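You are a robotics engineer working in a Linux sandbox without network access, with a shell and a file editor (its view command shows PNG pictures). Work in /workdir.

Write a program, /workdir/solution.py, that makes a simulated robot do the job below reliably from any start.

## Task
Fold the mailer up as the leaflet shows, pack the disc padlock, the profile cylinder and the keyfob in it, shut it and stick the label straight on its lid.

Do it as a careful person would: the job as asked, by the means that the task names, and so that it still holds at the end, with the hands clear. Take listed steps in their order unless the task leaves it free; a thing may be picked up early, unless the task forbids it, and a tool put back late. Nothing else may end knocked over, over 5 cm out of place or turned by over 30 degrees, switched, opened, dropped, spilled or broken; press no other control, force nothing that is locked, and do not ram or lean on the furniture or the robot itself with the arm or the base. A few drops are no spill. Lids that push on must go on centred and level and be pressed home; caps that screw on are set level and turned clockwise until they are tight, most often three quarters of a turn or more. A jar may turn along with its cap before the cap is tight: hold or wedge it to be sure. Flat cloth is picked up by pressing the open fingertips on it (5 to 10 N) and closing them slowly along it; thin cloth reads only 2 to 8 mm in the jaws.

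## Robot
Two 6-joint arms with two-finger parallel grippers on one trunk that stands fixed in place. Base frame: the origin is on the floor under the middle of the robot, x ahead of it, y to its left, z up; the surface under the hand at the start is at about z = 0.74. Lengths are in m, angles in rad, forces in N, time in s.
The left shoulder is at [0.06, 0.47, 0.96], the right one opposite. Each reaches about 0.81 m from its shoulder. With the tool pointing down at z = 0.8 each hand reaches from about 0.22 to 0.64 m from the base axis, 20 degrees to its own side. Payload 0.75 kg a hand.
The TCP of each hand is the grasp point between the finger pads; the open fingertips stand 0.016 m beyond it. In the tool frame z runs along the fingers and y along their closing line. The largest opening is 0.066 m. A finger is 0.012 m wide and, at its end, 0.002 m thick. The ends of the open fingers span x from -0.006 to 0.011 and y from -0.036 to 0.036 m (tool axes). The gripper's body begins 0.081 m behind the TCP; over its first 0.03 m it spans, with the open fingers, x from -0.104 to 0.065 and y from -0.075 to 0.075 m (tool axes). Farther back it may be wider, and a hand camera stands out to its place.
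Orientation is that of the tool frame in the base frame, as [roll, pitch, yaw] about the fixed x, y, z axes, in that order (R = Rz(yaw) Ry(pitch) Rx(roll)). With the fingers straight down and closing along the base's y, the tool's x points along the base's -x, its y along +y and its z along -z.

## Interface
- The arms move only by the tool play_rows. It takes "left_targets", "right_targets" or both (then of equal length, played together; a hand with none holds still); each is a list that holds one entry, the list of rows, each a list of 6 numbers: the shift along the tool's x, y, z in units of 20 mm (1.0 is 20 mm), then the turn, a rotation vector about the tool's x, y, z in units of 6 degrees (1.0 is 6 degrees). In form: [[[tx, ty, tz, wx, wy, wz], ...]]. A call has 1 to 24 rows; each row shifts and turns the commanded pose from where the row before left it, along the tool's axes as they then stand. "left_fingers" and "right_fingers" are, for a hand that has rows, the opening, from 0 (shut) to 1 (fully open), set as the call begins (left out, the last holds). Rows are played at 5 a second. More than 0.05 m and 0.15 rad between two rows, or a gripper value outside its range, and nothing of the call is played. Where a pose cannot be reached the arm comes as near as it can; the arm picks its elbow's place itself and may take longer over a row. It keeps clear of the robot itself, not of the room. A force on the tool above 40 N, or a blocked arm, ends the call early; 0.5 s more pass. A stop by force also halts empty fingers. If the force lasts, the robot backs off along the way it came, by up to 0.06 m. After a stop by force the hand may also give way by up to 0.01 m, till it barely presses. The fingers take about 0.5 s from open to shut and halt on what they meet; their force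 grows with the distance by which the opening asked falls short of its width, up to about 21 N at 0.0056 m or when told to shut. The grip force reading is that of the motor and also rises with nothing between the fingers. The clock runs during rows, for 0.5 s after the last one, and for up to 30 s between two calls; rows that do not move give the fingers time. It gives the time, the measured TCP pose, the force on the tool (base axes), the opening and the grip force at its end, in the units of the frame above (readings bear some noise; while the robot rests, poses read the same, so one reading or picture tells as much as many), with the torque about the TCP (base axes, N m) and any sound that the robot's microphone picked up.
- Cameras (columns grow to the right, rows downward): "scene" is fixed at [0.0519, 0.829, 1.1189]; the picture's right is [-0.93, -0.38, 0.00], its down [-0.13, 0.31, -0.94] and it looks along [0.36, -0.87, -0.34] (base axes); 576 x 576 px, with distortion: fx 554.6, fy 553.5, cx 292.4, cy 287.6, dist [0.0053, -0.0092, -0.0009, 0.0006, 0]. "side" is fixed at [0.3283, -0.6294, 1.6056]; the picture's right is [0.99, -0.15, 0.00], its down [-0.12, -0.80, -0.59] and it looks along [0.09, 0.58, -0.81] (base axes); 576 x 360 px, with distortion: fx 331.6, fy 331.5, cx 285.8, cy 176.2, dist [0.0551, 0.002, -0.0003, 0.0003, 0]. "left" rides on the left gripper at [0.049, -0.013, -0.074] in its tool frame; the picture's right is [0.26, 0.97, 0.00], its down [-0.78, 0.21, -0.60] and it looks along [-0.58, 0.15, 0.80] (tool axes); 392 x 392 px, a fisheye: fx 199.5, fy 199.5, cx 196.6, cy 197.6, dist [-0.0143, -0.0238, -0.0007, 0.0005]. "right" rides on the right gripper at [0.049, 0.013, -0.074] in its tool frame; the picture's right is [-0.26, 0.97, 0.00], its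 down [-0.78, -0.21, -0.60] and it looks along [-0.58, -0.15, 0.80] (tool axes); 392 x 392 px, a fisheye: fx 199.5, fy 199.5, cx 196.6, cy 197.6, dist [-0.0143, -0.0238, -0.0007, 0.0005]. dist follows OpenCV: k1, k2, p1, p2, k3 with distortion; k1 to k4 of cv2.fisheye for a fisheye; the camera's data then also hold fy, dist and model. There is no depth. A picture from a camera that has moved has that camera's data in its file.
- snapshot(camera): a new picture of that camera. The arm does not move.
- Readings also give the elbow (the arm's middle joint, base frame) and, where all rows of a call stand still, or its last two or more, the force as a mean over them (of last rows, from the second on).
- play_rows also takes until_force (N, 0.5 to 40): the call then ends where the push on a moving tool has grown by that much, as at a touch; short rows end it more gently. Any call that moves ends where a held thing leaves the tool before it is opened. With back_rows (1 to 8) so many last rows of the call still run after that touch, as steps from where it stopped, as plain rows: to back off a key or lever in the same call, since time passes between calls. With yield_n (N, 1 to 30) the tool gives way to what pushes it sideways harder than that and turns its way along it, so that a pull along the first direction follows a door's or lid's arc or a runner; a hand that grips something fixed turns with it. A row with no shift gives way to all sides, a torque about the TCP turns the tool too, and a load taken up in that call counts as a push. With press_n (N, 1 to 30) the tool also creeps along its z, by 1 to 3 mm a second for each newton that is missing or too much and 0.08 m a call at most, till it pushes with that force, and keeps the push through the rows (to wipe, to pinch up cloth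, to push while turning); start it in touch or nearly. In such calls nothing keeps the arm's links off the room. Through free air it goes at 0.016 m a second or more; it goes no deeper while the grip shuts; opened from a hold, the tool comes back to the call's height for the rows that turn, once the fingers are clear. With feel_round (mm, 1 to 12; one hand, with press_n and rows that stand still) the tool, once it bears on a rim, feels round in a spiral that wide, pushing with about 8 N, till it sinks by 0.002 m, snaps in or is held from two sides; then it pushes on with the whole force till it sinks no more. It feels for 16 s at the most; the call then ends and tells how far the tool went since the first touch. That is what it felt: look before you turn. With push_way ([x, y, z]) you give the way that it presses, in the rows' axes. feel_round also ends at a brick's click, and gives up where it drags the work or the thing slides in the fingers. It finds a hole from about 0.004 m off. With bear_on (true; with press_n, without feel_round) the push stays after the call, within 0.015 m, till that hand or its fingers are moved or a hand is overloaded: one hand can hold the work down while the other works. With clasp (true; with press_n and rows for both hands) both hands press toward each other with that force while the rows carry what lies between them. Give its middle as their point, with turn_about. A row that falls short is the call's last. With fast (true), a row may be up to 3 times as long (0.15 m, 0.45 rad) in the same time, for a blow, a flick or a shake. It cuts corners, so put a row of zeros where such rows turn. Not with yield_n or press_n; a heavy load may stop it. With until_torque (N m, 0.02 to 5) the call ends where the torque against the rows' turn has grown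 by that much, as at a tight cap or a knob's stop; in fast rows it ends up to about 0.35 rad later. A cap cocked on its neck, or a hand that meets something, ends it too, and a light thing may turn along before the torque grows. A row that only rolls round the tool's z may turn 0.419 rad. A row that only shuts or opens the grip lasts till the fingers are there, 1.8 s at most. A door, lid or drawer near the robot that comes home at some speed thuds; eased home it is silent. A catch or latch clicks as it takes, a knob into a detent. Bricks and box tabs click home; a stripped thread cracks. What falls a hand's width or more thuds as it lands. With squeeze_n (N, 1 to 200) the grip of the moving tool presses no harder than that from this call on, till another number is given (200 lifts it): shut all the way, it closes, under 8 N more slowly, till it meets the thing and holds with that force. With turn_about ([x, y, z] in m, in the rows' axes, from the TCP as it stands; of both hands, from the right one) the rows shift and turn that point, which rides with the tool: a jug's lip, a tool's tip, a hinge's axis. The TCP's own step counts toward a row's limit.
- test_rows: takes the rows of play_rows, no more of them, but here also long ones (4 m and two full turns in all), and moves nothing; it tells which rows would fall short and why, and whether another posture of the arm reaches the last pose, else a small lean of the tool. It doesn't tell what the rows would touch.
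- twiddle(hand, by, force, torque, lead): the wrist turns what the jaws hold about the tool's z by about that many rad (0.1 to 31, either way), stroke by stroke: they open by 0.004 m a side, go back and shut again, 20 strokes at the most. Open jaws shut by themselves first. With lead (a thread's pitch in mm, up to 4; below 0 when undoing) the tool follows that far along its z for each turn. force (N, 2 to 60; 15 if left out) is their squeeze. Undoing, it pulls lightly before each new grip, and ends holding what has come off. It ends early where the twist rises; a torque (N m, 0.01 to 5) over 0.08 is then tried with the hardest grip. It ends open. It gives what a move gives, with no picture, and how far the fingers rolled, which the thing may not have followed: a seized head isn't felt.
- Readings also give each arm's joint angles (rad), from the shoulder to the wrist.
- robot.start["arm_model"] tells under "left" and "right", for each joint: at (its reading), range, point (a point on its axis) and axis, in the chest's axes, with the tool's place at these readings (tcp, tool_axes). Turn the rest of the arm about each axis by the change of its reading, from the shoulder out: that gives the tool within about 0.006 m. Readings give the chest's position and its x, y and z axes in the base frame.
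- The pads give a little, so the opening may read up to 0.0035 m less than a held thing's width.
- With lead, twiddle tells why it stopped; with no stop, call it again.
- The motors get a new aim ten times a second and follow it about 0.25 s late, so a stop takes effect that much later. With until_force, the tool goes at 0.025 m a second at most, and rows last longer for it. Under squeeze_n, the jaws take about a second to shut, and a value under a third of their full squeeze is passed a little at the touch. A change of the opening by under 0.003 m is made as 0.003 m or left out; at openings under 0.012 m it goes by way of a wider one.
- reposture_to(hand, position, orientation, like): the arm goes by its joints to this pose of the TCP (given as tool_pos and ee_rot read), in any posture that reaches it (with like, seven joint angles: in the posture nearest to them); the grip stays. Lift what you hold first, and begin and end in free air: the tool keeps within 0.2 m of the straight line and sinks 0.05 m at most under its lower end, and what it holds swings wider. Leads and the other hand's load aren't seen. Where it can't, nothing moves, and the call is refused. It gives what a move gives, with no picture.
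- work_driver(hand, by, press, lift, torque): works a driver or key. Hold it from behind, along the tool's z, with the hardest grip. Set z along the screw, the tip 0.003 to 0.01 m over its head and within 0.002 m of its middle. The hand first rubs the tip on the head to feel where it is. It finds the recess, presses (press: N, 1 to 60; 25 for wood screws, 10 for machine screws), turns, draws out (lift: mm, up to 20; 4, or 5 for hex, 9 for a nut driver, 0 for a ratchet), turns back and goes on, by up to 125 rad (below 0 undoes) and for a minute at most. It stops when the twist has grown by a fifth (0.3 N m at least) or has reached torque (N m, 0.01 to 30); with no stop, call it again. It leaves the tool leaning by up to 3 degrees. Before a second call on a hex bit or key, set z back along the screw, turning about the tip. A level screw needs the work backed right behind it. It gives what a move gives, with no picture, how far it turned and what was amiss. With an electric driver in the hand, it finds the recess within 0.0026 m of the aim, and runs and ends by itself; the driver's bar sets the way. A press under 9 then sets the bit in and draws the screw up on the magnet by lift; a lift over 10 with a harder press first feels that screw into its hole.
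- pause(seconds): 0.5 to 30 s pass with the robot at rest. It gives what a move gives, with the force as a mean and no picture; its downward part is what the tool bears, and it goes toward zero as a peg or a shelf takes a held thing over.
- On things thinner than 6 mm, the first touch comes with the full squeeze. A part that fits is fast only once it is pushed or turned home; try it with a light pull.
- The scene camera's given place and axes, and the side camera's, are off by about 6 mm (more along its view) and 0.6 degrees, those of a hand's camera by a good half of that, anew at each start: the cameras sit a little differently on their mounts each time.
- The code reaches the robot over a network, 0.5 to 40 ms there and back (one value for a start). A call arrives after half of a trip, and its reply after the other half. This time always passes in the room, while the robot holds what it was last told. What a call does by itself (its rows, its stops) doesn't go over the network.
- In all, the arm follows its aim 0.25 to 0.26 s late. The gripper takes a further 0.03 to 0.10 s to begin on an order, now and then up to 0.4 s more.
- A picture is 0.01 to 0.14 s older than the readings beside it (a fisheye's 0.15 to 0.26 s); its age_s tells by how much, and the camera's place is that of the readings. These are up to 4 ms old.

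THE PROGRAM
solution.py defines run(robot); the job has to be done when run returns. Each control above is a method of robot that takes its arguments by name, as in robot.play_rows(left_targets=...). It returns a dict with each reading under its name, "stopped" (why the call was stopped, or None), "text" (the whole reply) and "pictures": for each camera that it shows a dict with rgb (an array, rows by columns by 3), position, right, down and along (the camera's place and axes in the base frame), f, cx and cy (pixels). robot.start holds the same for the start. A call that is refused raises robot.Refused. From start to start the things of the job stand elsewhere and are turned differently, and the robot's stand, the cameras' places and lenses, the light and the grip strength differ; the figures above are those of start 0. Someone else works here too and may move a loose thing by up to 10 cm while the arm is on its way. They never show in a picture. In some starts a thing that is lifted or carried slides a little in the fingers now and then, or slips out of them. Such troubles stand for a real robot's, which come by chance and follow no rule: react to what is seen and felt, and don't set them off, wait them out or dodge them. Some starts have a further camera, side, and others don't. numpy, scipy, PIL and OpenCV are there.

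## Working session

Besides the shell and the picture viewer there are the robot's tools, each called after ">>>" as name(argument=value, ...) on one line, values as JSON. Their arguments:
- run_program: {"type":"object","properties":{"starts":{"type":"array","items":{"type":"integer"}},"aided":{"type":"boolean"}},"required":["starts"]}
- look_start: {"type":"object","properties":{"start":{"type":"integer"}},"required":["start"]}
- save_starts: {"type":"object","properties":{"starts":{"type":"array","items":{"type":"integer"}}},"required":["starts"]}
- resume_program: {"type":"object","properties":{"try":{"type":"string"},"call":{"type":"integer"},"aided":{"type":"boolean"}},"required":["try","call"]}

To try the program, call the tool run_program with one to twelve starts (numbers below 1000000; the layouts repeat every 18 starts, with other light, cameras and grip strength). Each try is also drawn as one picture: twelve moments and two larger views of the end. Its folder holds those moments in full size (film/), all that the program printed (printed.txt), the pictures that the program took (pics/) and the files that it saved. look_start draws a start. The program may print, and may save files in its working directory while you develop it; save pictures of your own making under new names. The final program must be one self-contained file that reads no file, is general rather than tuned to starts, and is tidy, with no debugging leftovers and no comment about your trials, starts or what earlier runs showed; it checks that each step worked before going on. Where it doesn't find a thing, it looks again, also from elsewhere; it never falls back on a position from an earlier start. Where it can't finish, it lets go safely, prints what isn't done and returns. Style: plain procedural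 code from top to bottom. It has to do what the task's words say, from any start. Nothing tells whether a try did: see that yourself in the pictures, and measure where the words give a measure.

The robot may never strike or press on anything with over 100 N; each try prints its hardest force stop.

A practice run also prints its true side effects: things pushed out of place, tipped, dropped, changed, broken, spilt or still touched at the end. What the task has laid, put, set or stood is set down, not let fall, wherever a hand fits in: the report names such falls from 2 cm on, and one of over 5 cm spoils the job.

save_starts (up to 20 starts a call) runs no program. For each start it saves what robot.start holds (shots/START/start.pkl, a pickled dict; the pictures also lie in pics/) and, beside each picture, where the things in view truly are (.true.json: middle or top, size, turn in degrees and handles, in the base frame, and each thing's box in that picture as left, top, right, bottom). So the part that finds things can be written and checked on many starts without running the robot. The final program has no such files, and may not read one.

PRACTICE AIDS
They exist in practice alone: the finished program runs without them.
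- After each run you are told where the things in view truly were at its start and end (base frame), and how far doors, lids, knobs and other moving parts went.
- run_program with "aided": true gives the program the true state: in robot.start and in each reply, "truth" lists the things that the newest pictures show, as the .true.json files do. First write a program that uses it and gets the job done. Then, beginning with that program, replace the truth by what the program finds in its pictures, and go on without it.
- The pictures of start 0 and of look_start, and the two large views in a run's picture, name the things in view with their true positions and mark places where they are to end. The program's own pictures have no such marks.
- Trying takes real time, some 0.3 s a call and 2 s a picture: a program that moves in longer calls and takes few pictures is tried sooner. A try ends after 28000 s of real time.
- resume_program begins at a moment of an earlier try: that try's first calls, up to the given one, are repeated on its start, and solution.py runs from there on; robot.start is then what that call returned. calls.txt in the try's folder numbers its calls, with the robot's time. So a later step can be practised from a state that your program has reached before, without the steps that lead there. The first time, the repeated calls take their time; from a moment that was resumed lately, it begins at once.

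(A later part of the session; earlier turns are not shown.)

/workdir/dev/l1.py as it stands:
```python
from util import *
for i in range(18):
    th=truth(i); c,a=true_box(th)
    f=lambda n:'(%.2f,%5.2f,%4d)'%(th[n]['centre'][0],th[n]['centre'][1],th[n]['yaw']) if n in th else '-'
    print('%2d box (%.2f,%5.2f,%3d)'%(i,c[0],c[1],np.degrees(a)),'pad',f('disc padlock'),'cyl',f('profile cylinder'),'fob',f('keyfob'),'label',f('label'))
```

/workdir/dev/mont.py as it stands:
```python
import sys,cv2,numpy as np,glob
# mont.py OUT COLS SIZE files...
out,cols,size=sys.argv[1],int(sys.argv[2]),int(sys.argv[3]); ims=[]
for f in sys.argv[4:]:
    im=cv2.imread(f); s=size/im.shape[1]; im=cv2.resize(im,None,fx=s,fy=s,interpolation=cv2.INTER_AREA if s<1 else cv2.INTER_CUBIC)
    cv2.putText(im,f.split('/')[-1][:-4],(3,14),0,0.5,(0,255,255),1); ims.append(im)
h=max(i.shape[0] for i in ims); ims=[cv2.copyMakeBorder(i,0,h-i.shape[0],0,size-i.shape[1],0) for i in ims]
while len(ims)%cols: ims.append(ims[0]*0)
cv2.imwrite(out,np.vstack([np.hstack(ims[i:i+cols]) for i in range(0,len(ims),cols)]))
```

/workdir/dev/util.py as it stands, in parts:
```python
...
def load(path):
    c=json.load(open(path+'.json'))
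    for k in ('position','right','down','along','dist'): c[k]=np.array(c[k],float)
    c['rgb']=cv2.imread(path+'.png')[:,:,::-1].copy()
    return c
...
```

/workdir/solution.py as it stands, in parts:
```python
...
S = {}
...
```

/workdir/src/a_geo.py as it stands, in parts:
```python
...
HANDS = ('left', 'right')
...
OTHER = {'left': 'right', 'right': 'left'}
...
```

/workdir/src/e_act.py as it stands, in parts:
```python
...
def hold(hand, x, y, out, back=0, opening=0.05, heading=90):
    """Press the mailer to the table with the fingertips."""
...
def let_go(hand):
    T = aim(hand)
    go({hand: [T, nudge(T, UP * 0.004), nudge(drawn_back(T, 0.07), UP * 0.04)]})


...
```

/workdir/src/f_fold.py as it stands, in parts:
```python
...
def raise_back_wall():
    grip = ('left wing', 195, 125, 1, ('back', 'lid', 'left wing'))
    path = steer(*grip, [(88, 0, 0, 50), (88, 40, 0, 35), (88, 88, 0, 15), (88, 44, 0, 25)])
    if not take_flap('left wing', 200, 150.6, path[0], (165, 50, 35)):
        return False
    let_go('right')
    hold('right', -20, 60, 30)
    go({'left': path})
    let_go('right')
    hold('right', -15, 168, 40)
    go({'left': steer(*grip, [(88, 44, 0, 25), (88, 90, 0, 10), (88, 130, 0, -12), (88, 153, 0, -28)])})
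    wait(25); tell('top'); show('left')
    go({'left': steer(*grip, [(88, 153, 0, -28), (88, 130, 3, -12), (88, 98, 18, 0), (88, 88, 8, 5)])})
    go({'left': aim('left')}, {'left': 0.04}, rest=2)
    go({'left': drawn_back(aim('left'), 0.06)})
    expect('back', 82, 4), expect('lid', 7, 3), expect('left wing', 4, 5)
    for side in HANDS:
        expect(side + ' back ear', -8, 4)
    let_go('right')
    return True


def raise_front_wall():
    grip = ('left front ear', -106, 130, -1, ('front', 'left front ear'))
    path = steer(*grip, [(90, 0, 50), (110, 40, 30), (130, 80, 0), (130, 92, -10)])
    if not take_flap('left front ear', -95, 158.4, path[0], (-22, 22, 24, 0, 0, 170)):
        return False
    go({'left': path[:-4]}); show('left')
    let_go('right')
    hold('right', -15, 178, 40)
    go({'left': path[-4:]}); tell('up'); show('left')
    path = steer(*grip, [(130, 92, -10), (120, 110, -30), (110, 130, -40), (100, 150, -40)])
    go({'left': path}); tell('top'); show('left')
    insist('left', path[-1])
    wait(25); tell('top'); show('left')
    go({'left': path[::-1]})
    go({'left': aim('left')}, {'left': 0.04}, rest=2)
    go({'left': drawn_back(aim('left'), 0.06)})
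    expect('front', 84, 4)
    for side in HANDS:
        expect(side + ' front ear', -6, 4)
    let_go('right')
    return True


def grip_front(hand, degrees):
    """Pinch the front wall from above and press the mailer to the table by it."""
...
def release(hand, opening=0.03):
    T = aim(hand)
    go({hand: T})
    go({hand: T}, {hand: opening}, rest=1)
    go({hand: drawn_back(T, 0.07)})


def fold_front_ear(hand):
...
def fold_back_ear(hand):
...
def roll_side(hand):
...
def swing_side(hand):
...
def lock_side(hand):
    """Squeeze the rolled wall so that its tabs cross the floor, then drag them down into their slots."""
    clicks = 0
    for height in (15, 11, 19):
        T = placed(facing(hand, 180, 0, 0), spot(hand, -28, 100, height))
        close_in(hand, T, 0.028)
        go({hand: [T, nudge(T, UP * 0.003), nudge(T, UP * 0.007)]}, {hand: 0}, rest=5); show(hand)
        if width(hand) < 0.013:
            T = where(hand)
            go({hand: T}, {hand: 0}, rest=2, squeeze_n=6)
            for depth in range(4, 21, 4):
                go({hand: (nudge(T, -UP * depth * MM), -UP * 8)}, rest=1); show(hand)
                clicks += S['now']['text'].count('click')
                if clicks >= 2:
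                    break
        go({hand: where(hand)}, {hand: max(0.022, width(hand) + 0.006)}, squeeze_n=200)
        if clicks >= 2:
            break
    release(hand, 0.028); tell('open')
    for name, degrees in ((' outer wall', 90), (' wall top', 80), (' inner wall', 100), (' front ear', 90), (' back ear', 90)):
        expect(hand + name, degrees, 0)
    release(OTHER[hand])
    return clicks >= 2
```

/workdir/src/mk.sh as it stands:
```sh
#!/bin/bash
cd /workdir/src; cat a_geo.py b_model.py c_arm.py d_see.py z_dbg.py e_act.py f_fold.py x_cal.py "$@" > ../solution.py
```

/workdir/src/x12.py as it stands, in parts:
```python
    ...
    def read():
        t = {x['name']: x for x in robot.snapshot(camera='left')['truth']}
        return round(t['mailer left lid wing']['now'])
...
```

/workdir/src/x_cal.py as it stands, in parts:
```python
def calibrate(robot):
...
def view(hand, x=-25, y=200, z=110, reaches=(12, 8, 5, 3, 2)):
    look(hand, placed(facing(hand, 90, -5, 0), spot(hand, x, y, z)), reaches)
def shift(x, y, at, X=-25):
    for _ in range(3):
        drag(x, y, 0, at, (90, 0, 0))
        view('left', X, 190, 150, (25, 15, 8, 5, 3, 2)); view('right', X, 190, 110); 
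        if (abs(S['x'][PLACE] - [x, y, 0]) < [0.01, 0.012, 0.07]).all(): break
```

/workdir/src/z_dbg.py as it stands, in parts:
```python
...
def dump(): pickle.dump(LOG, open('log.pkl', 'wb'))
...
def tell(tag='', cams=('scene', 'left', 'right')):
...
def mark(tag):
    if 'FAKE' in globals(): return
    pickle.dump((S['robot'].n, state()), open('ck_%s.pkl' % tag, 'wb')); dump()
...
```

View /workdir/v/a.png

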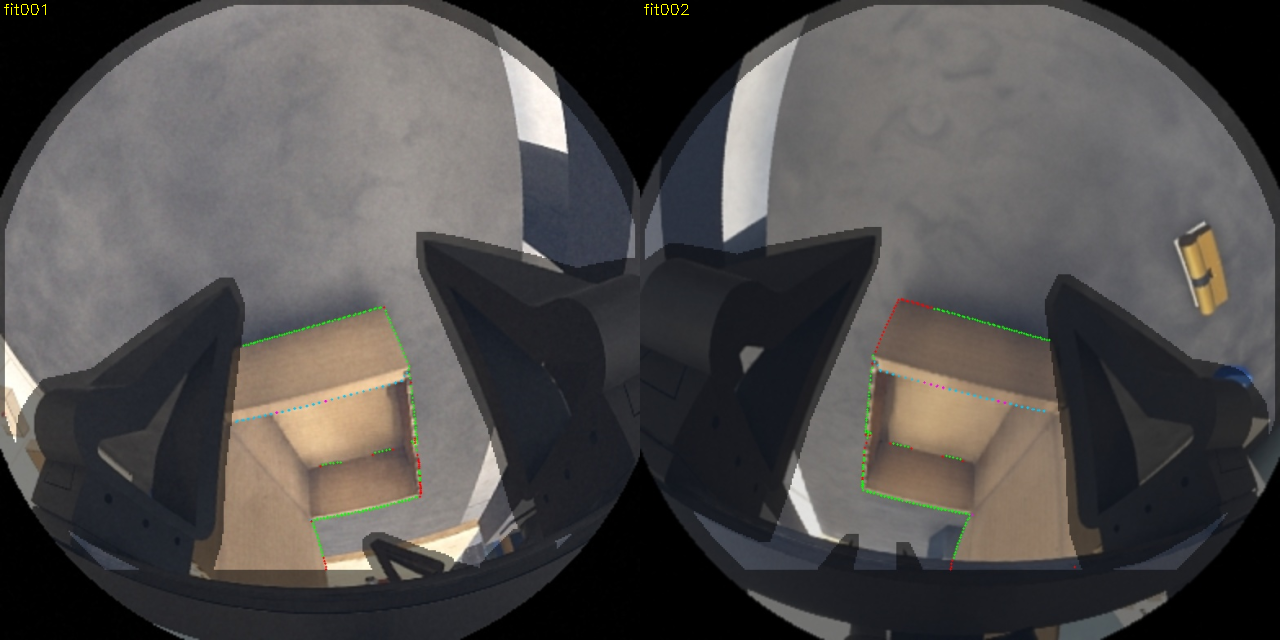

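```bash
cd /workdir/src; cat x13.py | head -40; cat > x14.py <<'EOF'
def run(robot):
    calibrate(robot)
    shift(0.305, 0.05, (95, 135), 110); mark('w1')
    if not raise_back_wall(): return dump()
    tell('back wall'); mark('back')
    shift(0.39, 0.085, (-25, 178)); mark('w2')
    for hand in HANDS:
        hold(OTHER[hand], -15, 170, 42)
        fold_back_ear(hand)
        let_go(OTHER[hand])
    view('right'); view('left'); tell('back ears'); mark('bears')
    if not raise_front_wall(): return dump()
    view('right'); view('left'); tell('front wall'); mark('front')
    for hand in HANDS:
        if not grip_front(OTHER[hand], 85): print('no front grip')
        fold_front_ear(hand)
        release(OTHER[hand])
    view('right'); view('left'); tell('front ears'); mark('fears')
    for hand in HANDS:
        roll_side(hand); view(OTHER[hand]); view(hand); mark('started' + hand)
        swing_side(hand)
        if not lock_side(hand): return dump()
        view('right'); view('left'); mark(hand)
EOF
sed -i 's/rest=1); show(hand)$/rest=1)/; s/; tell(.level.); show(hand)/; tell("level")/' f_fold.py
sed -i "s/; show('left')//g; s/; tell('up')//; s/go({'left': path}); tell('top')/go({'left': path})/" f_fold.py
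sed -i "s/^    print('look', hand, \(.*\)$/    if share < 0.6: print('look', hand, \1/" x_cal.py
./mk.sh x14.py; python3 fake.py 1 | grep -v '^--' | grep -v True | grep -v 'left [oiw]' | grep -v feeder; python3 ../dev/l1.py | cut -c1-220
```

```text
def run(robot):
    calibrate(robot)
    shift(0.305, 0.05, (95, 135), 110)
    raise_back_wall(); tell('back wall')
    shift(0.40, 0.085, (-25, 178))
    for hand, stance, force in (('left', (-90, 12, 6), 3.5), ('left', (-90, 4, 8), 4)):
        hold(OTHER[hand], -8, 40, 33, 0, 0, 170)
        flick(hand, 'front', -128.5, 22 * SIDE[hand], facing(hand, *stance), {'front': 1}, 72, force)
        let_go(OTHER[hand])
        if tell().get('front', 0) > 10: break
        expect('front', 0, 1); may_have_slid(0.01); withdraw('right'); withdraw('left'); view('left')
    else:
        hold('right', -8, 40, 33, 0, 0, 170)
        flick('left', 'left front ear', -92, 158.4, facing('left', 0, 0, 14), {'left front ear': 1}, 60); tell('ear')
        flick('left', 'left inner wall', 0, 243, facing('left', 0, 0, 14), {'left outer wall': 0.5, 'left wall top': 0.25, 'left inner wall': 0.25}, 90); tell('side')
        return dump()
    may_have_slid(0.01)
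    view('right'); view('left')
    for hand in HANDS:
        hold(OTHER[hand], -15, 170, 42)
        fold_back_ear(hand); tell('back ear')
        let_go(OTHER[hand])
    raise_front_wall(); tell('front wall')
    for hand in HANDS:
        if hand == 'right': hold('left', -5, 168, 42)
        fold_front_ear(hand); tell('front ear')
        let_go(OTHER[hand])
    view('left')
    if S['share'] < 0.4: return dump()
    hold('right', -20, 150, 42)
    roll_side('left')
    view('left')
    dump()
   184.2 CLOSE table left 20 [-76. 129.  44.]
   242.9 CLOSE lid left 6 [-29.  88.  53.]
   242.9 CLOSE tuck left 7 [-32.  80.  53.]
   261.5 CLOSE lid right 6 [-29. -88.  53.]
   261.5 CLOSE tuck right 7 [-32. -80.  53.]
   261.5 CLOSE right wing right 5 [-27. -95.  53.]
calls 373 time 348.8
 0 box (0.30,-0.06, -8) pad (0.34, 0.29, 136) cyl (0.46, 0.40,  71) fob (0.55, 0.23, -11) label (0.44,-0.39,-122)
 1 box (0.33, 0.01,-28) pad (0.65, 0.17,  54) cyl (0.37, 0.35, 133) fob (0.60, 0.35, -87) label (0.63,-0.39, -56)
 2 box (0.29,-0.01, 27) pad (0.58, 0.33,  41) cyl (0.44, 0.35, 134) fob (0.49, 0.26, -22) label (0.57,-0.32,-121)
 3 box (0.27, 0.14,-14) pad (0.44, 0.44,  42) cyl (0.48, 0.29, 109) fob (0.60, 0.20, 162) label (0.53,-0.28,-101)
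 4 box (0.27, 0.14,-10) pad (0.40, 0.33,  36) cyl (0.43, 0.48, 145) fob (0.56, 0.42, 130) label (0.47,-0.29, -71)
 5 box (0.33, 0.08, 12) pad (0.54, 0.30,  28) cyl (0.52, 0.43,-169) fob (0.65, 0.29,  92) label (0.46,-0.34, -91)
 6 box (0.27,-0.01,-16) pad (0.37, 0.32,  -1) cyl (0.60, 0.25, -83) fob (0.49, 0.14,-140) label (0.53,-0.34,-102)
 7 box (0.29,-0.01, 36) pad (0.28, 0.34, 102) cyl (0.42, 0.29,  34) fob (0.59, 0.24,  98) label (0.43,-0.37, -93)
 8 box (0.30,-0.04, -3) pad (0.33, 0.38,  69) cyl (0.63, 0.30, -52) fob (0.56, 0.17,   8) label (0.46,-0.37, -82)
 9 box (0.30, 0.05, 10) pad (0.36, 0.40,  43) cyl (0.46, 0.34,   2) fob (0.56, 0.30,-168) label (0.47,-0.32, -57)
10 box (0.30, 0.06,-34) pad (0.46, 0.39,-151) cyl (0.63, 0.40, 115) fob (0.50, 0.30,-157) label (0.47,-0.33, -83)
11 box (0.34, 0.02, 27) pad (0.41, 0.39,  44) cyl (0.48, 0.30,  14) fob (0.68, 0.32, -61) label (0.58,-0.31, -95)
12 box (0.34, 0.00, 25) pad (0.69, 0.41,  -6) cyl (0.54, 0.30, 146) fob (0.68, 0.22,  13) label (0.50,-0.33, -95)
13 box (0.28, 0.02,  3) pad (0.25, 0.35, 103) cyl (0.49, 0.28,  80) fob (0.61, 0.18,  89) label (0.45,-0.35,-114)
14 box (0.30, 0.08,  7) pad (0.53, 0.31,-169) cyl (0.41, 0.32, -10) fob (0.63, 0.39,  85) label (0.61,-0.26,-101)
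15 box (0.32, 0.01, 31) pad (0.51, 0.30,  32) cyl (0.26, 0.37,-112) fob (0.63, 0.25,  68) label (0.42,-0.28,-121)
16 box (0.28, 0.03,  1) pad (0.32, 0.39, -54) cyl (0.50, 0.36,  54) fob (0.48, 0.26, -86) label (0.48,-0.38,-125)
17 box (0.28, 0.10,-32) pad (0.46, 0.31,-139) cyl (0.62, 0.41, 127) fob (0.62, 0.21, 121) label (0.52,-0.27, -94)
```

>>> run_program(starts=[1,5,10], aided=true)

```text
start 1: the program ran to its end; ended at 233 s after 145 calls; force stops 1, the hardest at 40 N; side effects: none; picture: runs/050_start1/film.png
truly, at the start (base frame, m): mailer middle [0.328, 0.007, 0.741], turned -119.0 degrees; disc padlock middle [0.646, 0.17, 0.749], turned 54.0 degrees; mailer inside top [0.332, 0.005, 0.743], turned -119.0 degrees; profile cylinder middle [0.367, 0.352, 0.748], turned 133.0 degrees; keyfob middle [0.605, 0.354, 0.748], turned -87.0 degrees; label middle [0.628, -0.393, 0.815], turned -56.0 degrees; mailer right back ear middle [0.35, -0.15, 0.741], turned to 0.0 degrees (shut 90.0, open 0.0); mailer right outer wall middle [0.263, -0.114, 0.741], turned to 0.0 degrees (shut 90.0, open 0.0); mailer right wall top middle [0.245, -0.146, 0.741], turned to 0.0 degrees (shut 90.0, open 0.0); mailer back wall middle [0.412, -0.039, 0.741], turned to -0.0 degrees (shut 90.0, open 0.0); mailer right inner wall middle [0.228, -0.178, 0.741], turned to 0.0 degrees (shut 90.0, open 0.0); mailer left inner wall middle [0.429, 0.191, 0.741], turned to 0.0 degrees (shut 90.0, open 0.0); mailer right lid wing middle [0.439, -0.186, 0.741], turned to 0.0 degrees (shut 90.0, open 0.0); mailer left wall top middle [0.411, 0.16, 0.741], turned to 0.0 degrees (shut 90.0, open 0.0); mailer right front ear middle [0.185, -0.061, 0.741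], turned to -0.0 degrees (shut 90.0, open 0.0); mailer lid middle [0.494, -0.083, 0.741], turned to -0.0 degrees (shut 90.0, open 0.0)
truly, at the end (base frame, m): mailer middle [0.304, 0.034, 0.742], turned -97.0 degrees; disc padlock middle [0.646, 0.17, 0.749], turned 54.0 degrees; mailer inside top [0.308, 0.034, 0.743], turned -97.0 degrees; profile cylinder middle [0.367, 0.352, 0.748], turned 133.0 degrees; keyfob middle [0.605, 0.354, 0.748], turned -87.0 degrees; label middle [0.628, -0.393, 0.815], turned -56.0 degrees; mailer left lid wing middle [0.506, 0.129, 0.742], turned to 0.0 degrees (shut 90.0, open 0.0); mailer left back ear middle [0.412, 0.15, 0.742], turned to 0.0 degrees (shut 90.0, open 0.0); mailer left inner wall middle [0.329, 0.243, 0.742], turned to 0.0 degrees (shut 90.0, open 0.0); mailer left wall top middle [0.324, 0.207, 0.742], turned to 0.0 degrees (shut 90.0, open 0.0); mailer lid middle [0.492, 0.013, 0.741], turned to 0.0 degrees (shut 90.0, open 0.0); mailer left outer wall middle [0.32, 0.17, 0.742], turned to -0.0 degrees (shut 90.0, open 0.0); mailer tuck flap middle [0.581, 0.002, 0.742], turned to 0.0 degrees (shut 90.0, open 0.0); mailer back wall middle [0.399, 0.023, 0.742], turned to -0.0 degrees (shut 90.0, open 0.0); mailer right back ear middle [0.383, -0.103, 0.742], turned to 0.0 degrees (shut 90.0, open 0.0); mailer right lid wing middle [0.479, -0.104, 0.742], turned to 0.1 degrees (shut 90.0, open 0.0)
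truly, parts that move: mailer right back ear turns from 90 (shut) to 0 (open) degrees: 0 at the start, 0 to 0 on the way, 0 at the end; mailer right outer wall turns from 90 (shut) to 0 (open) degrees: 0 at the start, 0 to 0 on the way, 0 at the end; mailer right wall top turns from 90 (shut) to 0 (open) degrees: 0 at the start, 0 to 0 on the way, 0 at the end; mailer back wall turns from 90 (shut) to 0 (open) degrees: -0 at the start, -0 to -0 on the way, -0 at the end; mailer right inner wall turns from 90 (shut) to 0 (open) degrees: 0 at the start, 0 to 0 on the way, 0 at the end; mailer left inner wall turns from 90 (shut) to 0 (open) degrees: 0 at the start, 0 to 0 on the way, 0 at the end; mailer right lid wing turns from 90 (shut) to 0 (open) degrees: 0 at the start, 0 to 0.1 on the way, 0.1 at the end; mailer left wall top turns from 90 (shut) to 0 (open) degrees: 0 at the start, 0 to 0 on the way, 0 at the end
   66.8 UNREACHABLE right [177. -76. 259.] 0.1536 [ 0.63  1.22  0.04  0.54  1.96 -0.49]
   92.8 NEAR LIMIT/JUMP right [  71. -122.  180.] [ 0.69  1.22  0.04  0.62  2.19 -0.24] [0. 0. 0. 0. 0. 0.]
missed t111 (-10 -23 -4 tilt 0) 
   114.1 NEAR LIMIT/JUMP right [  71. -122.  180.] [ 0.69  1.22  0.04  0.62  2.19 -0.24] [0. 0. 0. 0. 0. 0.]
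   114.1 UNREACHABLE right [  81. -124.  208.] 0.0122 [ 0.67  0.98  0.44  0.56  2.06 -0.37]
   122.5 UNREACHABLE right [176. -74. 264.] 0.1594 [ 0.63  1.22  0.04  0.54  1.96 -0.48]
   ! 138.3 None ['right hand out of reach, approached as far as the arm can: row 5 (row 5: joint 2, 3, 5 at its end (1 is at the shoulder); short by 0.003 m and 0.0 rad)']
   ! 145.3 stopped (left hand): the force on the tool passed its limit at 40 N (the readings are from after the stop); the commanded pose is now the measured one ['stopped (left hand): the force on the tool passed its limit at 40 N (the readings are from after the stop); the commanded pose is now the measured one']
   149.9 NEAR LIMIT/JUMP right [  71. -123.  179.] [ 0.69  1.22  0.04  0.63  2.2  -0.24] [ 0.  0. -0. -0.  0. -0.]
missed t169 (-11 -24 -5 tilt 0) 
   171.8 NEAR LIMIT/JUMP right [  71. -123.  179.] [ 0.69  1.22  0.04  0.63  2.2  -0.24] [0. 0. 0. 0. 0. 0.]
   171.8 UNREACHABLE right [  81. -125.  207.] 0.0157 [ 0.67  1.18  0.04  0.62  2.19 -0.24]
   180.6 UNREACHABLE right [176. -76. 257.] 0.1504 [ 0.63  1.22  0.04  0.54  1.96 -0.5 ]
   208.3 NEAR LIMIT/JUMP right [  71. -122.  180.] [ 0.69  1.22  0.04  0.62  2.19 -0.24] [0. 0. 0. 0. 0. 0.]
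missed t227 (-11 -24 -5 tilt 0) 
   229.7 NEAR LIMIT/JUMP right [  71. -122.  180.] [ 0.69  1.22  0.04  0.62  2.19 -0.24] [0. 0. 0. 0. 0. 0.]
   229.7 UNREACHABLE right [  81. -124.  208.] 0.0122 [ 0.67  0.98  0.44  0.56  2.06 -0.37]

start 5: the program ran to its end; ended at 727 s after 515 calls; force stops 0; side effects: none; picture: runs/050_start5/film.png
truly, at the start (base frame, m): mailer middle [0.329, 0.079, 0.741], turned -78.0 degrees; disc padlock middle [0.541, 0.305, 0.749], turned 28.0 degrees; mailer inside top [0.333, 0.08, 0.743], turned -78.0 degrees; profile cylinder middle [0.515, 0.435, 0.748], turned -169.0 degrees; keyfob middle [0.647, 0.292, 0.748], turned 92.0 degrees; label middle [0.461, -0.342, 0.815], turned -91.0 degrees; mailer right front ear middle [0.264, -0.065, 0.741], turned to -0.0 degrees (shut 90.0, open 0.0); mailer right outer wall middle [0.358, -0.055, 0.741], turned to 0.0 degrees (shut 90.0, open 0.0); mailer right wall top middle [0.366, -0.091, 0.741], turned to 0.0 degrees (shut 90.0, open 0.0); mailer front wall middle [0.236, 0.059, 0.741], turned to 0.0 degrees (shut 90.0, open 0.0); mailer right inner wall middle [0.373, -0.126, 0.741], turned to 0.0 degrees (shut 90.0, open 0.0); mailer right back ear middle [0.447, -0.026, 0.741], turned to 0.0 degrees (shut 90.0, open 0.0); mailer left back ear middle [0.394, 0.224, 0.741], turned to 0.0 degrees (shut 90.0, open 0.0); mailer left lid wing middle [0.489, 0.233, 0.741], turned to 0.0 degrees (shut 90.0, open 0.0); mailer left wall top middle [0.292, 0.249, 0.741], turned to 0.0 degrees (shut 90.0, open 0.0); mailer left inner wall middle [0.285, 0.285, 0.741], turned to 0.0 degrees (shut 90.0, open 0.0)
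truly, at the end (base frame, m): mailer middle [0.395, 0.087, 0.741], turned -88.0 degrees; disc padlock middle [0.541, 0.305, 0.749], turned 28.0 degrees; mailer inside top [0.399, 0.087, 0.743], turned -88.0 degrees; profile cylinder middle [0.515, 0.435, 0.748], turned -169.0 degrees; keyfob middle [0.647, 0.292, 0.748], turned 92.0 degrees; label middle [0.461, -0.342, 0.815], turned -91.0 degrees; mailer left wall top middle [0.392, 0.187, 0.809], turned to 79.7 degrees (shut 90.0, open 0.0); mailer right wall top middle [0.398, -0.013, 0.809], turned to 80.7 degrees (shut 90.0, open 0.0); mailer left lid wing middle [0.451, 0.206, 0.869], turned to -1.0 degrees (shut 90.0, open 0.0); mailer right lid wing middle [0.458, -0.028, 0.869], turned to -0.8 degrees (shut 90.0, open 0.0); mailer left outer wall middle [0.392, 0.19, 0.775], turned to 89.7 degrees (shut 90.0, open 0.0); mailer right outer wall middle [0.398, -0.017, 0.775], turned to 89.7 degrees (shut 90.0, open 0.0); mailer left front ear middle [0.358, 0.186, 0.774], turned to 89.6 degrees (shut 90.0, open 0.0); mailer right front ear middle [0.364, -0.014, 0.774], turned to 89.6 degrees (shut 90.0, open 0.0); mailer left inner wall middle [0.392, 0.183, 0.777], turned to 99.6 degrees (shut 90.0, open 0.0); mailer right inner wall middle [0.398, -0.01, 0.777], turned to 98.6 degrees (shut 90.0, open 0.0)
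truly, parts that move: mailer right front ear turns from 90 (shut) to 0 (open) degrees: -0 at the start, -19.5 to 172 on the way, 89.6 at the end; mailer right outer wall turns from 90 (shut) to 0 (open) degrees: 0 at the start, -3.6 to 90.4 on the way, 89.7 at the end; mailer right wall top turns from 90 (shut) to 0 (open) degrees: 0 at the start, -0.3 to 99 on the way, 80.7 at the end; mailer front wall turns from 90 (shut) to 0 (open) degrees: 0 at the start, 0 to 91.3 on the way, 90.1 at the end; mailer right inner wall turns from 90 (shut) to 0 (open) degrees: 0 at the start, 0 to 110.7 on the way, 98.6 at the end; mailer right back ear turns from 90 (shut) to 0 (open) degrees: 0 at the start, -16.8 to 161.1 on the way, 89.6 at the end; mailer left back ear turns from 90 (shut) to 0 (open) degrees: 0 at the start, -16.8 to 163 on the way, 89.7 at the end; mailer left lid wing turns from 90 (shut) to 0 (open) degrees: 0 at the start, -26.1 to 50.1 on the way, -1 at the end
   46.2 NEAR LIMIT/JUMP right [  94. -136.   34.] [ 0.85  1.15  0.56 -0.04  1.48 -0.75] [ 0.    0.03  0.04 -0.   -0.07  0.  ]
top t162 (-1 -1 0 tilt 0) back=145 LBE=-17 LW=-26 RBE=-17
back wall t171 (-1 -1 -1 tilt 0) back=86 LBE=-6 LW=5 RBE=-6
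back ears t293 (0 -4 0 tilt 0) back=76 LBE=94 LW=5 RBE=92
top t382 (9 -2 1 tilt 0) back=78 front=145 LBE=94 LFE=-40 RBE=92 RFE=-20
front wall t409 (0 -4 0 tilt 0) back=77 front=84 LBE=94 LFE=-5 LW=5 RFE=-8
front ears t493 (0 -4 0 tilt 0) front=88 LFE=88 LW=4 RFE=97
True
True
released t531 (-4 -5 0 tilt 0) back=75 front=89 LWT=4 LIW=10 LFE=88 LW=4 RBE=92 RFE=97
True
level t575 (-2 -3 0 tilt 0) back=87 front=87 LOW=90 LWT=70 LIW=22 LBE=94 LFE=92 RBE=90 RFE=97
 l 583: -28 102 19.3 err 0.1 2.0 -2.7 F 0 -2 -8 w 8
   ! 586.8 None ['heard: click, click']
open t590 (-2 -2 -1 tilt 0) back=91 front=89 LOW=90 LWT=80 LIW=99 LBE=90 LFE=90 RBE=89 RFE=97
True
True
released t649 (-3 -4 -1 tilt 0) back=91 front=90 LOW=90 LWT=80 LIW=99 LBE=90 LFE=90 RIW=9
True
level t692 (0 -5 0 tilt 0) back=89 front=90 LOW=90 LWT=80 LIW=101 LBE=90 LFE=90 ROW=90 RWT=69 RIW=21 RBE=90 RFE=97
 r 699: -26 -102 25.1 err 2.2 -1.6 3.1 F 2 2 -5 w 8
   ! 703.6 None ['heard: click, click']
open t707 (2 -4 0 tilt 0) back=90 front=90 LOW=90 LWT=80 LIW=101 LBE=90 LFE=90 ROW=90 RWT=81 RIW=99 RFE=90

start 10: the program ran to its end; ended at 732 s after 514 calls; force stops 0; side effects: none; picture: runs/050_start10/film.png
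truly, at the start (base frame, m): mailer middle [0.297, 0.062, 0.741], turned -124.0 degrees; disc padlock middle [0.463, 0.391, 0.749], turned -151.0 degrees; mailer inside top [0.301, 0.06, 0.743], turned -124.0 degrees; profile cylinder middle [0.631, 0.399, 0.748], turned 115.0 degrees; keyfob middle [0.503, 0.298, 0.748], turned -157.0 degrees; label middle [0.473, -0.328, 0.815], turned -83.0 degrees; mailer right back ear middle [0.303, -0.096, 0.741], turned to 0.0 degrees (shut 90.0, open 0.0); mailer right outer wall middle [0.22, -0.052, 0.741], turned to 0.0 degrees (shut 90.0, open 0.0); mailer right wall top middle [0.2, -0.082, 0.741], turned to 0.0 degrees (shut 90.0, open 0.0); mailer back wall middle [0.376, 0.008, 0.741], turned to -0.0 degrees (shut 90.0, open 0.0); mailer right inner wall middle [0.179, -0.112, 0.741], turned to 0.0 degrees (shut 90.0, open 0.0); mailer right lid wing middle [0.388, -0.141, 0.741], turned to 0.0 degrees (shut 90.0, open 0.0); mailer right front ear middle [0.148, 0.009, 0.741], turned to -0.0 degrees (shut 90.0, open 0.0); mailer lid middle [0.453, -0.044, 0.741], turned to -0.0 degrees (shut 90.0, open 0.0); mailer front wall middle [0.219, 0.115, 0.741], turned to 0.0 degrees (shut 90.0, open 0.0); mailer left back ear middle [0.446, 0.115, 0.741], turned to 0.0 degrees (shut 90.0, open 0.0)
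truly, at the end (base frame, m): mailer middle [0.402, 0.089, 0.741], turned -86.0 degrees; disc padlock middle [0.463, 0.391, 0.749], turned -151.0 degrees; mailer inside top [0.406, 0.089, 0.743], turned -86.0 degrees; profile cylinder middle [0.631, 0.399, 0.748], turned 115.0 degrees; keyfob middle [0.503, 0.298, 0.748], turned -157.0 degrees; label middle [0.473, -0.328, 0.815], turned -83.0 degrees; mailer left wall top middle [0.395, 0.189, 0.809], turned to 79.3 degrees (shut 90.0, open 0.0); mailer right wall top middle [0.41, -0.011, 0.809], turned to 80.3 degrees (shut 90.0, open 0.0); mailer left lid wing middle [0.451, 0.21, 0.869], turned to 4.2 degrees (shut 90.0, open 0.0); mailer right lid wing middle [0.47, -0.023, 0.869], turned to 0.2 degrees (shut 90.0, open 0.0); mailer left outer wall middle [0.395, 0.192, 0.775], turned to 89.7 degrees (shut 90.0, open 0.0); mailer left front ear middle [0.361, 0.186, 0.774], turned to 89.7 degrees (shut 90.0, open 0.0); mailer right outer wall middle [0.41, -0.014, 0.775], turned to 89.7 degrees (shut 90.0, open 0.0); mailer right front ear middle [0.376, -0.014, 0.774], turned to 89.6 degrees (shut 90.0, open 0.0); mailer left inner wall middle [0.395, 0.185, 0.777], turned to 100.0 degrees (shut 90.0, open 0.0); mailer right inner wall middle [0.41, -0.007, 0.777], turned to 99.0 degrees (shut 90.0, open 0.0)
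truly, parts that move: mailer right back ear turns from 90 (shut) to 0 (open) degrees: 0 at the start, -18 to 161.9 on the way, 89.6 at the end; mailer right outer wall turns from 90 (shut) to 0 (open) degrees: 0 at the start, -6.1 to 90.4 on the way, 89.7 at the end; mailer right wall top turns from 90 (shut) to 0 (open) degrees: 0 at the start, -0.3 to 99.1 on the way, 80.3 at the end; mailer back wall turns from 90 (shut) to 0 (open) degrees: -0 at the start, -0 to 90.5 on the way, 90.3 at the end; mailer right inner wall turns from 90 (shut) to 0 (open) degrees: 0 at the start, 0 to 110.6 on the way, 99 at the end; mailer right lid wing turns from 90 (shut) to 0 (open) degrees: 0 at the start, 0 to 0.2 on the way, 0.2 at the end; mailer right front ear turns from 90 (shut) to 0 (open) degrees: -0 at the start, -12.9 to 168.7 on the way, 89.6 at the end; mailer lid turns from 90 (shut) to 0 (open) degrees: -0 at the start, -1.7 to 6.4 on the way, 1.2 at the end
top t164 (0 4 0 tilt 0) back=145 LBE=-18 LW=-26 RBE=-18
back wall t174 (0 5 0 tilt 0) back=83 LBE=-7 LW=5 RBE=-7
back ears t296 (1 1 0 tilt 0) back=76 LBE=93 LW=4 RBE=92
top t385 (16 1 0 tilt 1) back=79 front=142 LBE=93 LFE=-42 ROW=-4 RIW=2 RBE=92 RFE=-13
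front wall t412 (0 1 0 tilt 0) back=77 front=87 LBE=93 LFE=-8 LW=4
front ears t496 (1 1 0 tilt 0) front=86 LFE=93 LW=4 RFE=95
True
True
released t534 (0 1 0 tilt 0) back=74 front=89 LWT=4 LIW=10 LFE=93 LW=4 RBE=92 RFE=95
True
level t579 (-2 0 0 tilt 0) back=85 front=83 LOW=91 LWT=70 LIW=21 LBE=94 LFE=94 RBE=91 RFE=95
 l 586: -28 99 21.4 err 0.4 -0.8 -0.7 F 2 -2 -7 w 8
   ! 590.5 None ['heard: click, click']
open t594 (-2 0 0 tilt 0) back=90 front=88 LOW=90 LWT=80 LIW=100 LBE=90 LFE=90 LW=4 RBE=91 RFE=95
look left 0.59 [0.401 0.094 0.075] back=91 front=86 LOW=90 LWT=80 LIW=100 LBE=90 LFE=90 LW=5 RBE=91 RFE=93
True
True
released t652 (-1 0 0 tilt 1) back=90 front=90 LOW=90 LWT=80 LIW=99 LBE=90 LFE=90 RWT=5 RIW=10
True
level t698 (3 -1 0 tilt 0) back=89 front=89 LOW=90 LWT=79 LIW=101 LBE=90 LFE=90 ROW=90 RWT=70 RIW=22 RBE=91 RFE=94
 r 705: -27 -101 25.0 err 1.4 -1.1 3.0 F 0 0 -5 w 8
   ! 709.0 None ['heard: click, click']
open t713 (4 1 0 tilt 0) back=91 front=89 LOW=90 LWT=79 LIW=101 LBE=90 LFE=90 LW=4 ROW=90 RWT=80 RIW=99 RFE=90
```

```bash
cd /workdir; ls runs/050_start1/*.jpg | wc -l; python3 dev/mont.py v/a.png 4 380 $(ls runs/050_start1/fit*.jpg | head -12)
```

```text
10
```

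View /workdir/v/a.png

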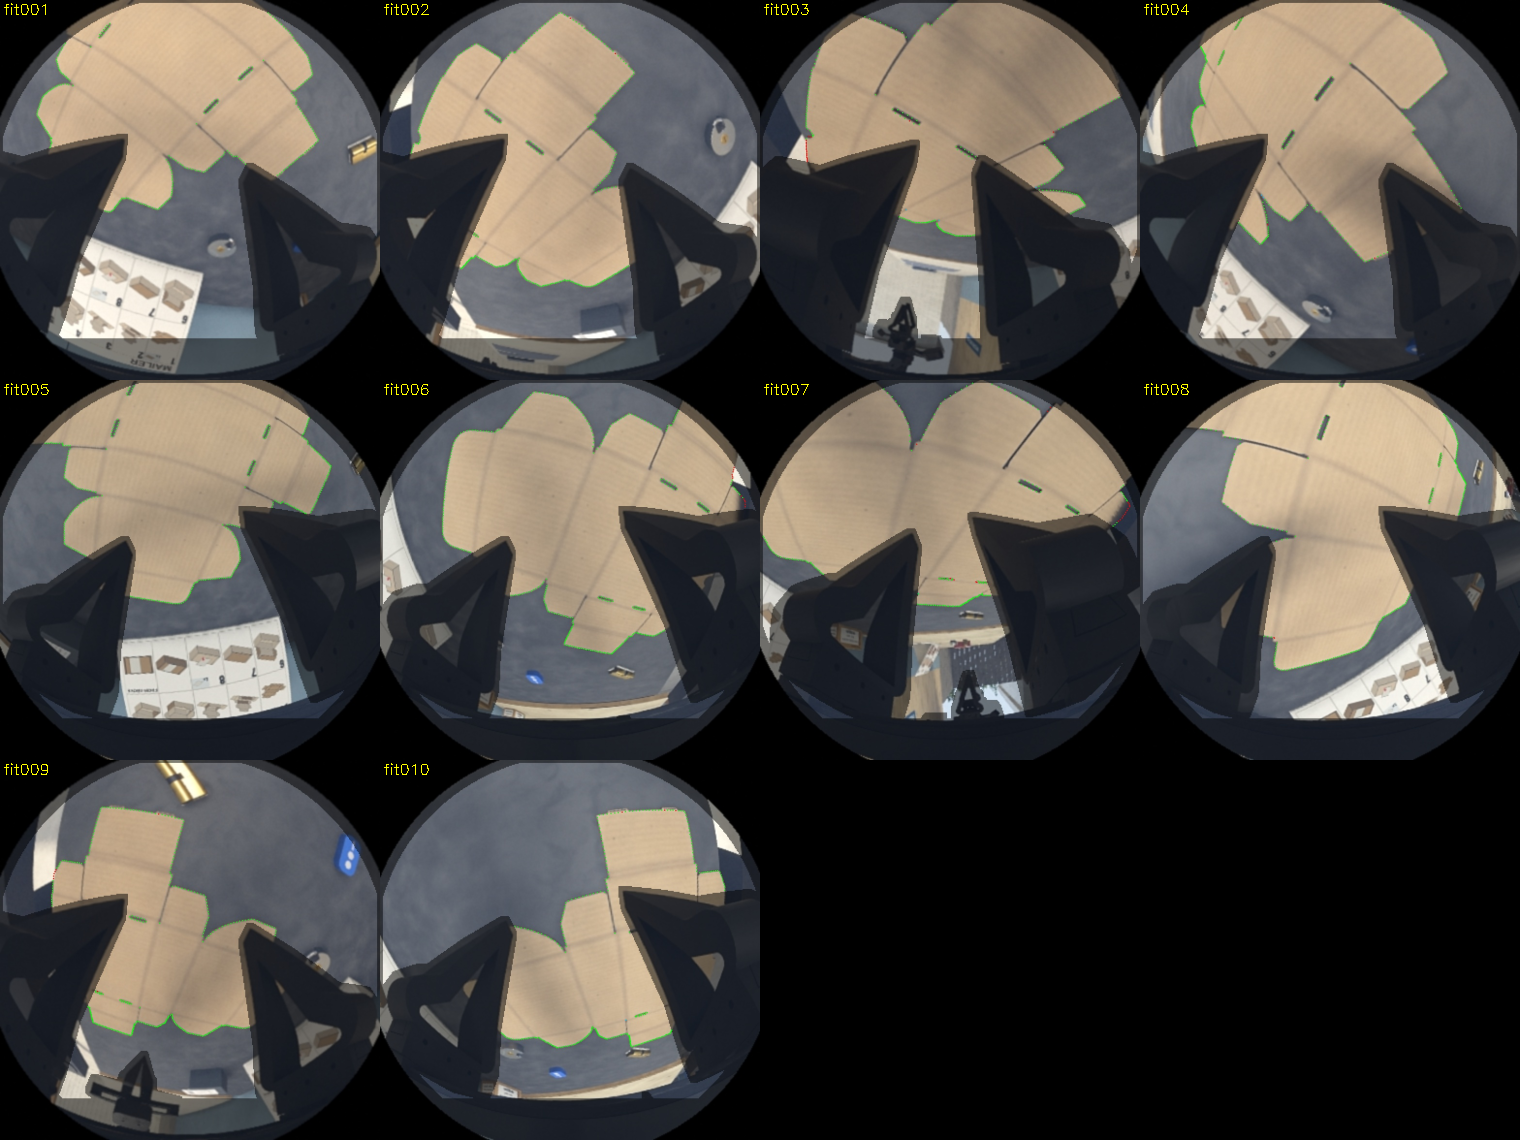

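```bash
cd /workdir; cat dev/lg.py; python3 dev/lg.py 050_start1/ 60 100 2>&1 | cut -c1-200 | head -40
```

```text
import sys,pickle,numpy as np,glob
G={}; d=glob.glob(f'/workdir/runs/{sys.argv[1]}*')[int(sys.argv[4]) if len(sys.argv)>4 else 0]; exec(open(d+'/solution.py').read(),G); S=G['S']
G['trace']=lambda *a:None
L=pickle.load(open(d+'/log.pkl','rb')); t0,t1=float(sys.argv[2]),float(sys.argv[3])
S.update(next(e[2] for e in L if e[0]=="picture"))
for e in L:
    if e[0]=='picture': S.update(e[2]); G['fit_mailer'](e[1]) if e[3]>36 else 0
    if e[0]=='move' and t0<=e[1]['clock']<=t1:
        S['now']=e[1]; S['q']=e[2]
        for h in G['HANDS']: G['show'](h)
    if e[0]=='truth' and t0<=e[3]<=t1: print(e[3],{k:v for k,v in e[1].items() if abs(v)>0.5})
Traceback (most recent call last):
  File "/workdir/dev/lg.py", line 2, in <module>
    G={}; d=glob.glob(f'/workdir/runs/{sys.argv[1]}*')[int(sys.argv[4]) if len(sys.argv)>4 else 0]; exec(open(d+'/solution.py').read(),G); S=G['S']
                                                                                                         ~~~~^^^^^^^^^^^^^^^^^^
FileNotFoundError: [Errno 2] No such file or directory: '/workdir/runs/050_start1/film/solution.py'
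```

```bash
cd /workdir; cat > dev/lg.py <<'EOF'
"""lg.py RUN_startN t0 t1 : the hands' places in the mailer's frame"""
import sys,pickle,numpy as np,glob
G={}; d=sorted(glob.glob(f'/workdir/runs/{sys.argv[1]}*'),key=len)[0]; exec(open(d+'/solution.py').read(),G); S=G['S']
G['trace']=lambda *a:None
L=pickle.load(open(d+'/log.pkl','rb')); t0,t1=float(sys.argv[2]),float(sys.argv[3])
S.update(next((e[2] for e in L if e[0]=="picture"),None) or pickle.load(open(glob.glob(d+'/ck_*')[0],'rb'))[1]); last={}
for e in L:
    if e[0]=='picture' and e[3]<t1:
        S.update(e[2])
        if e[3]>t0-60: G['fit_mailer'](e[1],(25,15,8,5,3,2))
        if e[3]>t0: print('place',S['x'][G['PLACE']].round(4))
    if e[0]=='move' and t0<=e[1]['clock']<=t1:
        S['now']=e[1]; S['q']=e[2]
        for h in G['HANDS']:
            if h not in last or abs(last[h]-e[2][h]).max()>1e-4: G['show'](h)
            last[h]=e[2][h]
    if e[0]=='truth' and t0<=e[3]<=t1: print(e[3],e[2].get('centre'),e[2].get('yaw'),G['brief'](e[1]))
EOF
python3 dev/lg.py 050_start1 56 112 2>&1 | cut -c1-200 | head -50
```

```text
 l 57: -32 253 150.1 err 1.1 -0.7 0.1 F 0 0 -6 w 66
 r 57: 122 -33 101.9 err 0.8 0.5 1.6 F 3 3 -4 w 0
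place [ 0.3158  0.0572 -0.0316]
 r 59: 109 -192 108.4 err -1.4 -1.6 -1.6 F 6 4 -3 w 66
place [ 0.3146  0.0576 -0.0294]
 r 61: 111 -188 326.9 err 1.8 3.8 125.4 F -5 -4 -2 w 66
 r 63: 165 -93 351.8 err 53.9 84.1 24.6 F 5 4 7 w 66
 r 64: 178 -79 286.4 err 14.6 14.3 -65.2 F 8 7 6 w 66
 r 65: 178 -79 286.4 err 0.0 0.0 0.0 F 8 6 7 w 66
 r 70: 71 -124 175.0 err -1.1 -1.1 -4.9 F 1 1 -2 w 50
 r 75: 71 -123 179.3 err -0.6 -0.1 -0.7 F 7 6 4 w 50
 l 85: 92 190 324.7 err 3.1 -0.9 100.5 F -7 5 -5 w 66
 l 87: 200 128 329.6 err 108.7 -56.5 4.4 F -8 4 -2 w 66
 l 88: 200 126 196.0 err 0.5 -2.9 -133.8 F 17 -8 1 w 66
 l 90: 197 125 94.8 err -3.3 0.1 -101.1 F 1 -1 3 w 66
 l 91: 199 125 14.2 err -1.1 0.4 -0.8 F 0 0 2 w 66
 l 92: 199 125 8.3 err -0.7 0.5 -0.7 F -7 2 12 w 66
 l 94: 190 99 8.9 err -10.0 -20.0 0.5 F -4 7 7 w 66
 l 99: 201 75 99.6 err 0.5 0.7 0.5 F 2 0 -5 w 66
 l 102: 186 91 317.3 err -14.2 13.9 125.3 F -10 6 -5 w 66
 l 104: 212 138 357.8 err 20.5 53.7 36.8 F 18 -5 6 w 66
 l 105: 205 138 264.3 err -7.0 -0.2 -93.1 F 14 -4 1 w 66
 l 106: 201 138 186.0 err -4.5 -0.1 -78.0 F 0 0 2 w 66
 l 107: 197 135 92.3 err -3.7 -2.8 -93.7 F 1 0 2 w 66
 l 108: 199 135 36.4 err -0.5 0.1 0.2 F -2 0 2 w 66
 l 110: 200 113 26.0 err -0.2 -0.6 -0.2 F -8 3 3 w 66
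 l 111: 194 113 26.0 err -0.8 -0.2 -0.8 F 10 -2 -5 w 0
111.6 [0.305, 0.035, 0.742] -96.0 
```

```bash
cd /workdir; ls shots/0 shots/0/pics; python3 - <<'EOF'
import json,cv2,numpy as np,glob
t=json.load(open(glob.glob('/workdir/shots/0/pics/*scene.true.json')[0]))
T=t if isinstance(t,list) else t.get('things',t)
for x in T:
    if not x['name'].startswith('mailer ') or 'inside' in x['name']: print(x)
rows=[]
for k in range(18):
    f=glob.glob(f'/workdir/shots/{k}/pics/*scene.png')[0]; im=cv2.imread(f)
    t=json.load(open(f.replace('.png','.true.json'))); T=t if isinstance(t,list) else t.get('things',t)
    r=[]
    for n in ('disc padlock','profile cylinder','keyfob'):
        b=[x for x in T if x['name']==n]
        if not b: r.append(np.zeros((140,160,3),np.uint8)); continue
        b=b[0]['box']; c=((b[0]+b[2])/2,(b[1]+b[3])/2)
        r.append(cv2.resize(cv2.getRectSubPix(im,(80,70),c),(160,140),interpolation=cv2.INTER_CUBIC))
    rows.append(np.hstack(r))
cv2.imwrite('/workdir/v/a.png',np.vstack([np.hstack(rows[i:i+3]) for i in range(0,18,3)]))
EOF
```

```text
shots/0:
pics
start.pkl

shots/0/pics:
000_left.json
000_left.png
000_left.true.json
000_right.json
000_right.png
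000_right.true.json
000_scene.json
000_scene.png
000_scene.true.json
000_side.json
000_side.png
000_side.true.json
{'name': 'mailer', 'centre': [0.303, -0.057, 0.741], 'size': [0.206, 0.123, 0.003], 'yaw': -99.0, 'tilt': 0, 'foot_top_z': [0.74, 0.743], 'box': [296, 297, 408, 350]}
{'name': 'disc padlock', 'centre': [0.339, 0.295, 0.749], 'size': [0.056, 0.058, 0.018], 'yaw': 136.0, 'tilt': 0, 'foot_top_z': [0.74, 0.758], 'box': [223, 394, 268, 430]}
{'name': 'mailer inside', 'top': [0.307, -0.058, 0.743], 'size': [0.162, 0.096], 'yaw': -99.0}
{'name': 'profile cylinder', 'centre': [0.463, 0.396, 0.748], 'size': [0.07, 0.033, 0.017], 'yaw': 71.0, 'tilt': 0, 'foot_top_z': [0.74, 0.757], 'box': [80, 414, 149, 458]}
{'name': 'keyfob', 'centre': [0.546, 0.231, 0.748], 'size': [0.06, 0.036, 0.016], 'yaw': -11.0, 'tilt': 0, 'foot_top_z': [0.74, 0.756], 'box': [122, 350, 163, 376]}
{'name': 'label', 'centre': [0.437, -0.392, 0.815], 'size': [0.076, 0.114, 0.0], 'yaw': -122.0, 'tilt': 0, 'foot_top_z': [0.814, 0.816], 'box': [314, 227, 369, 241]}
```

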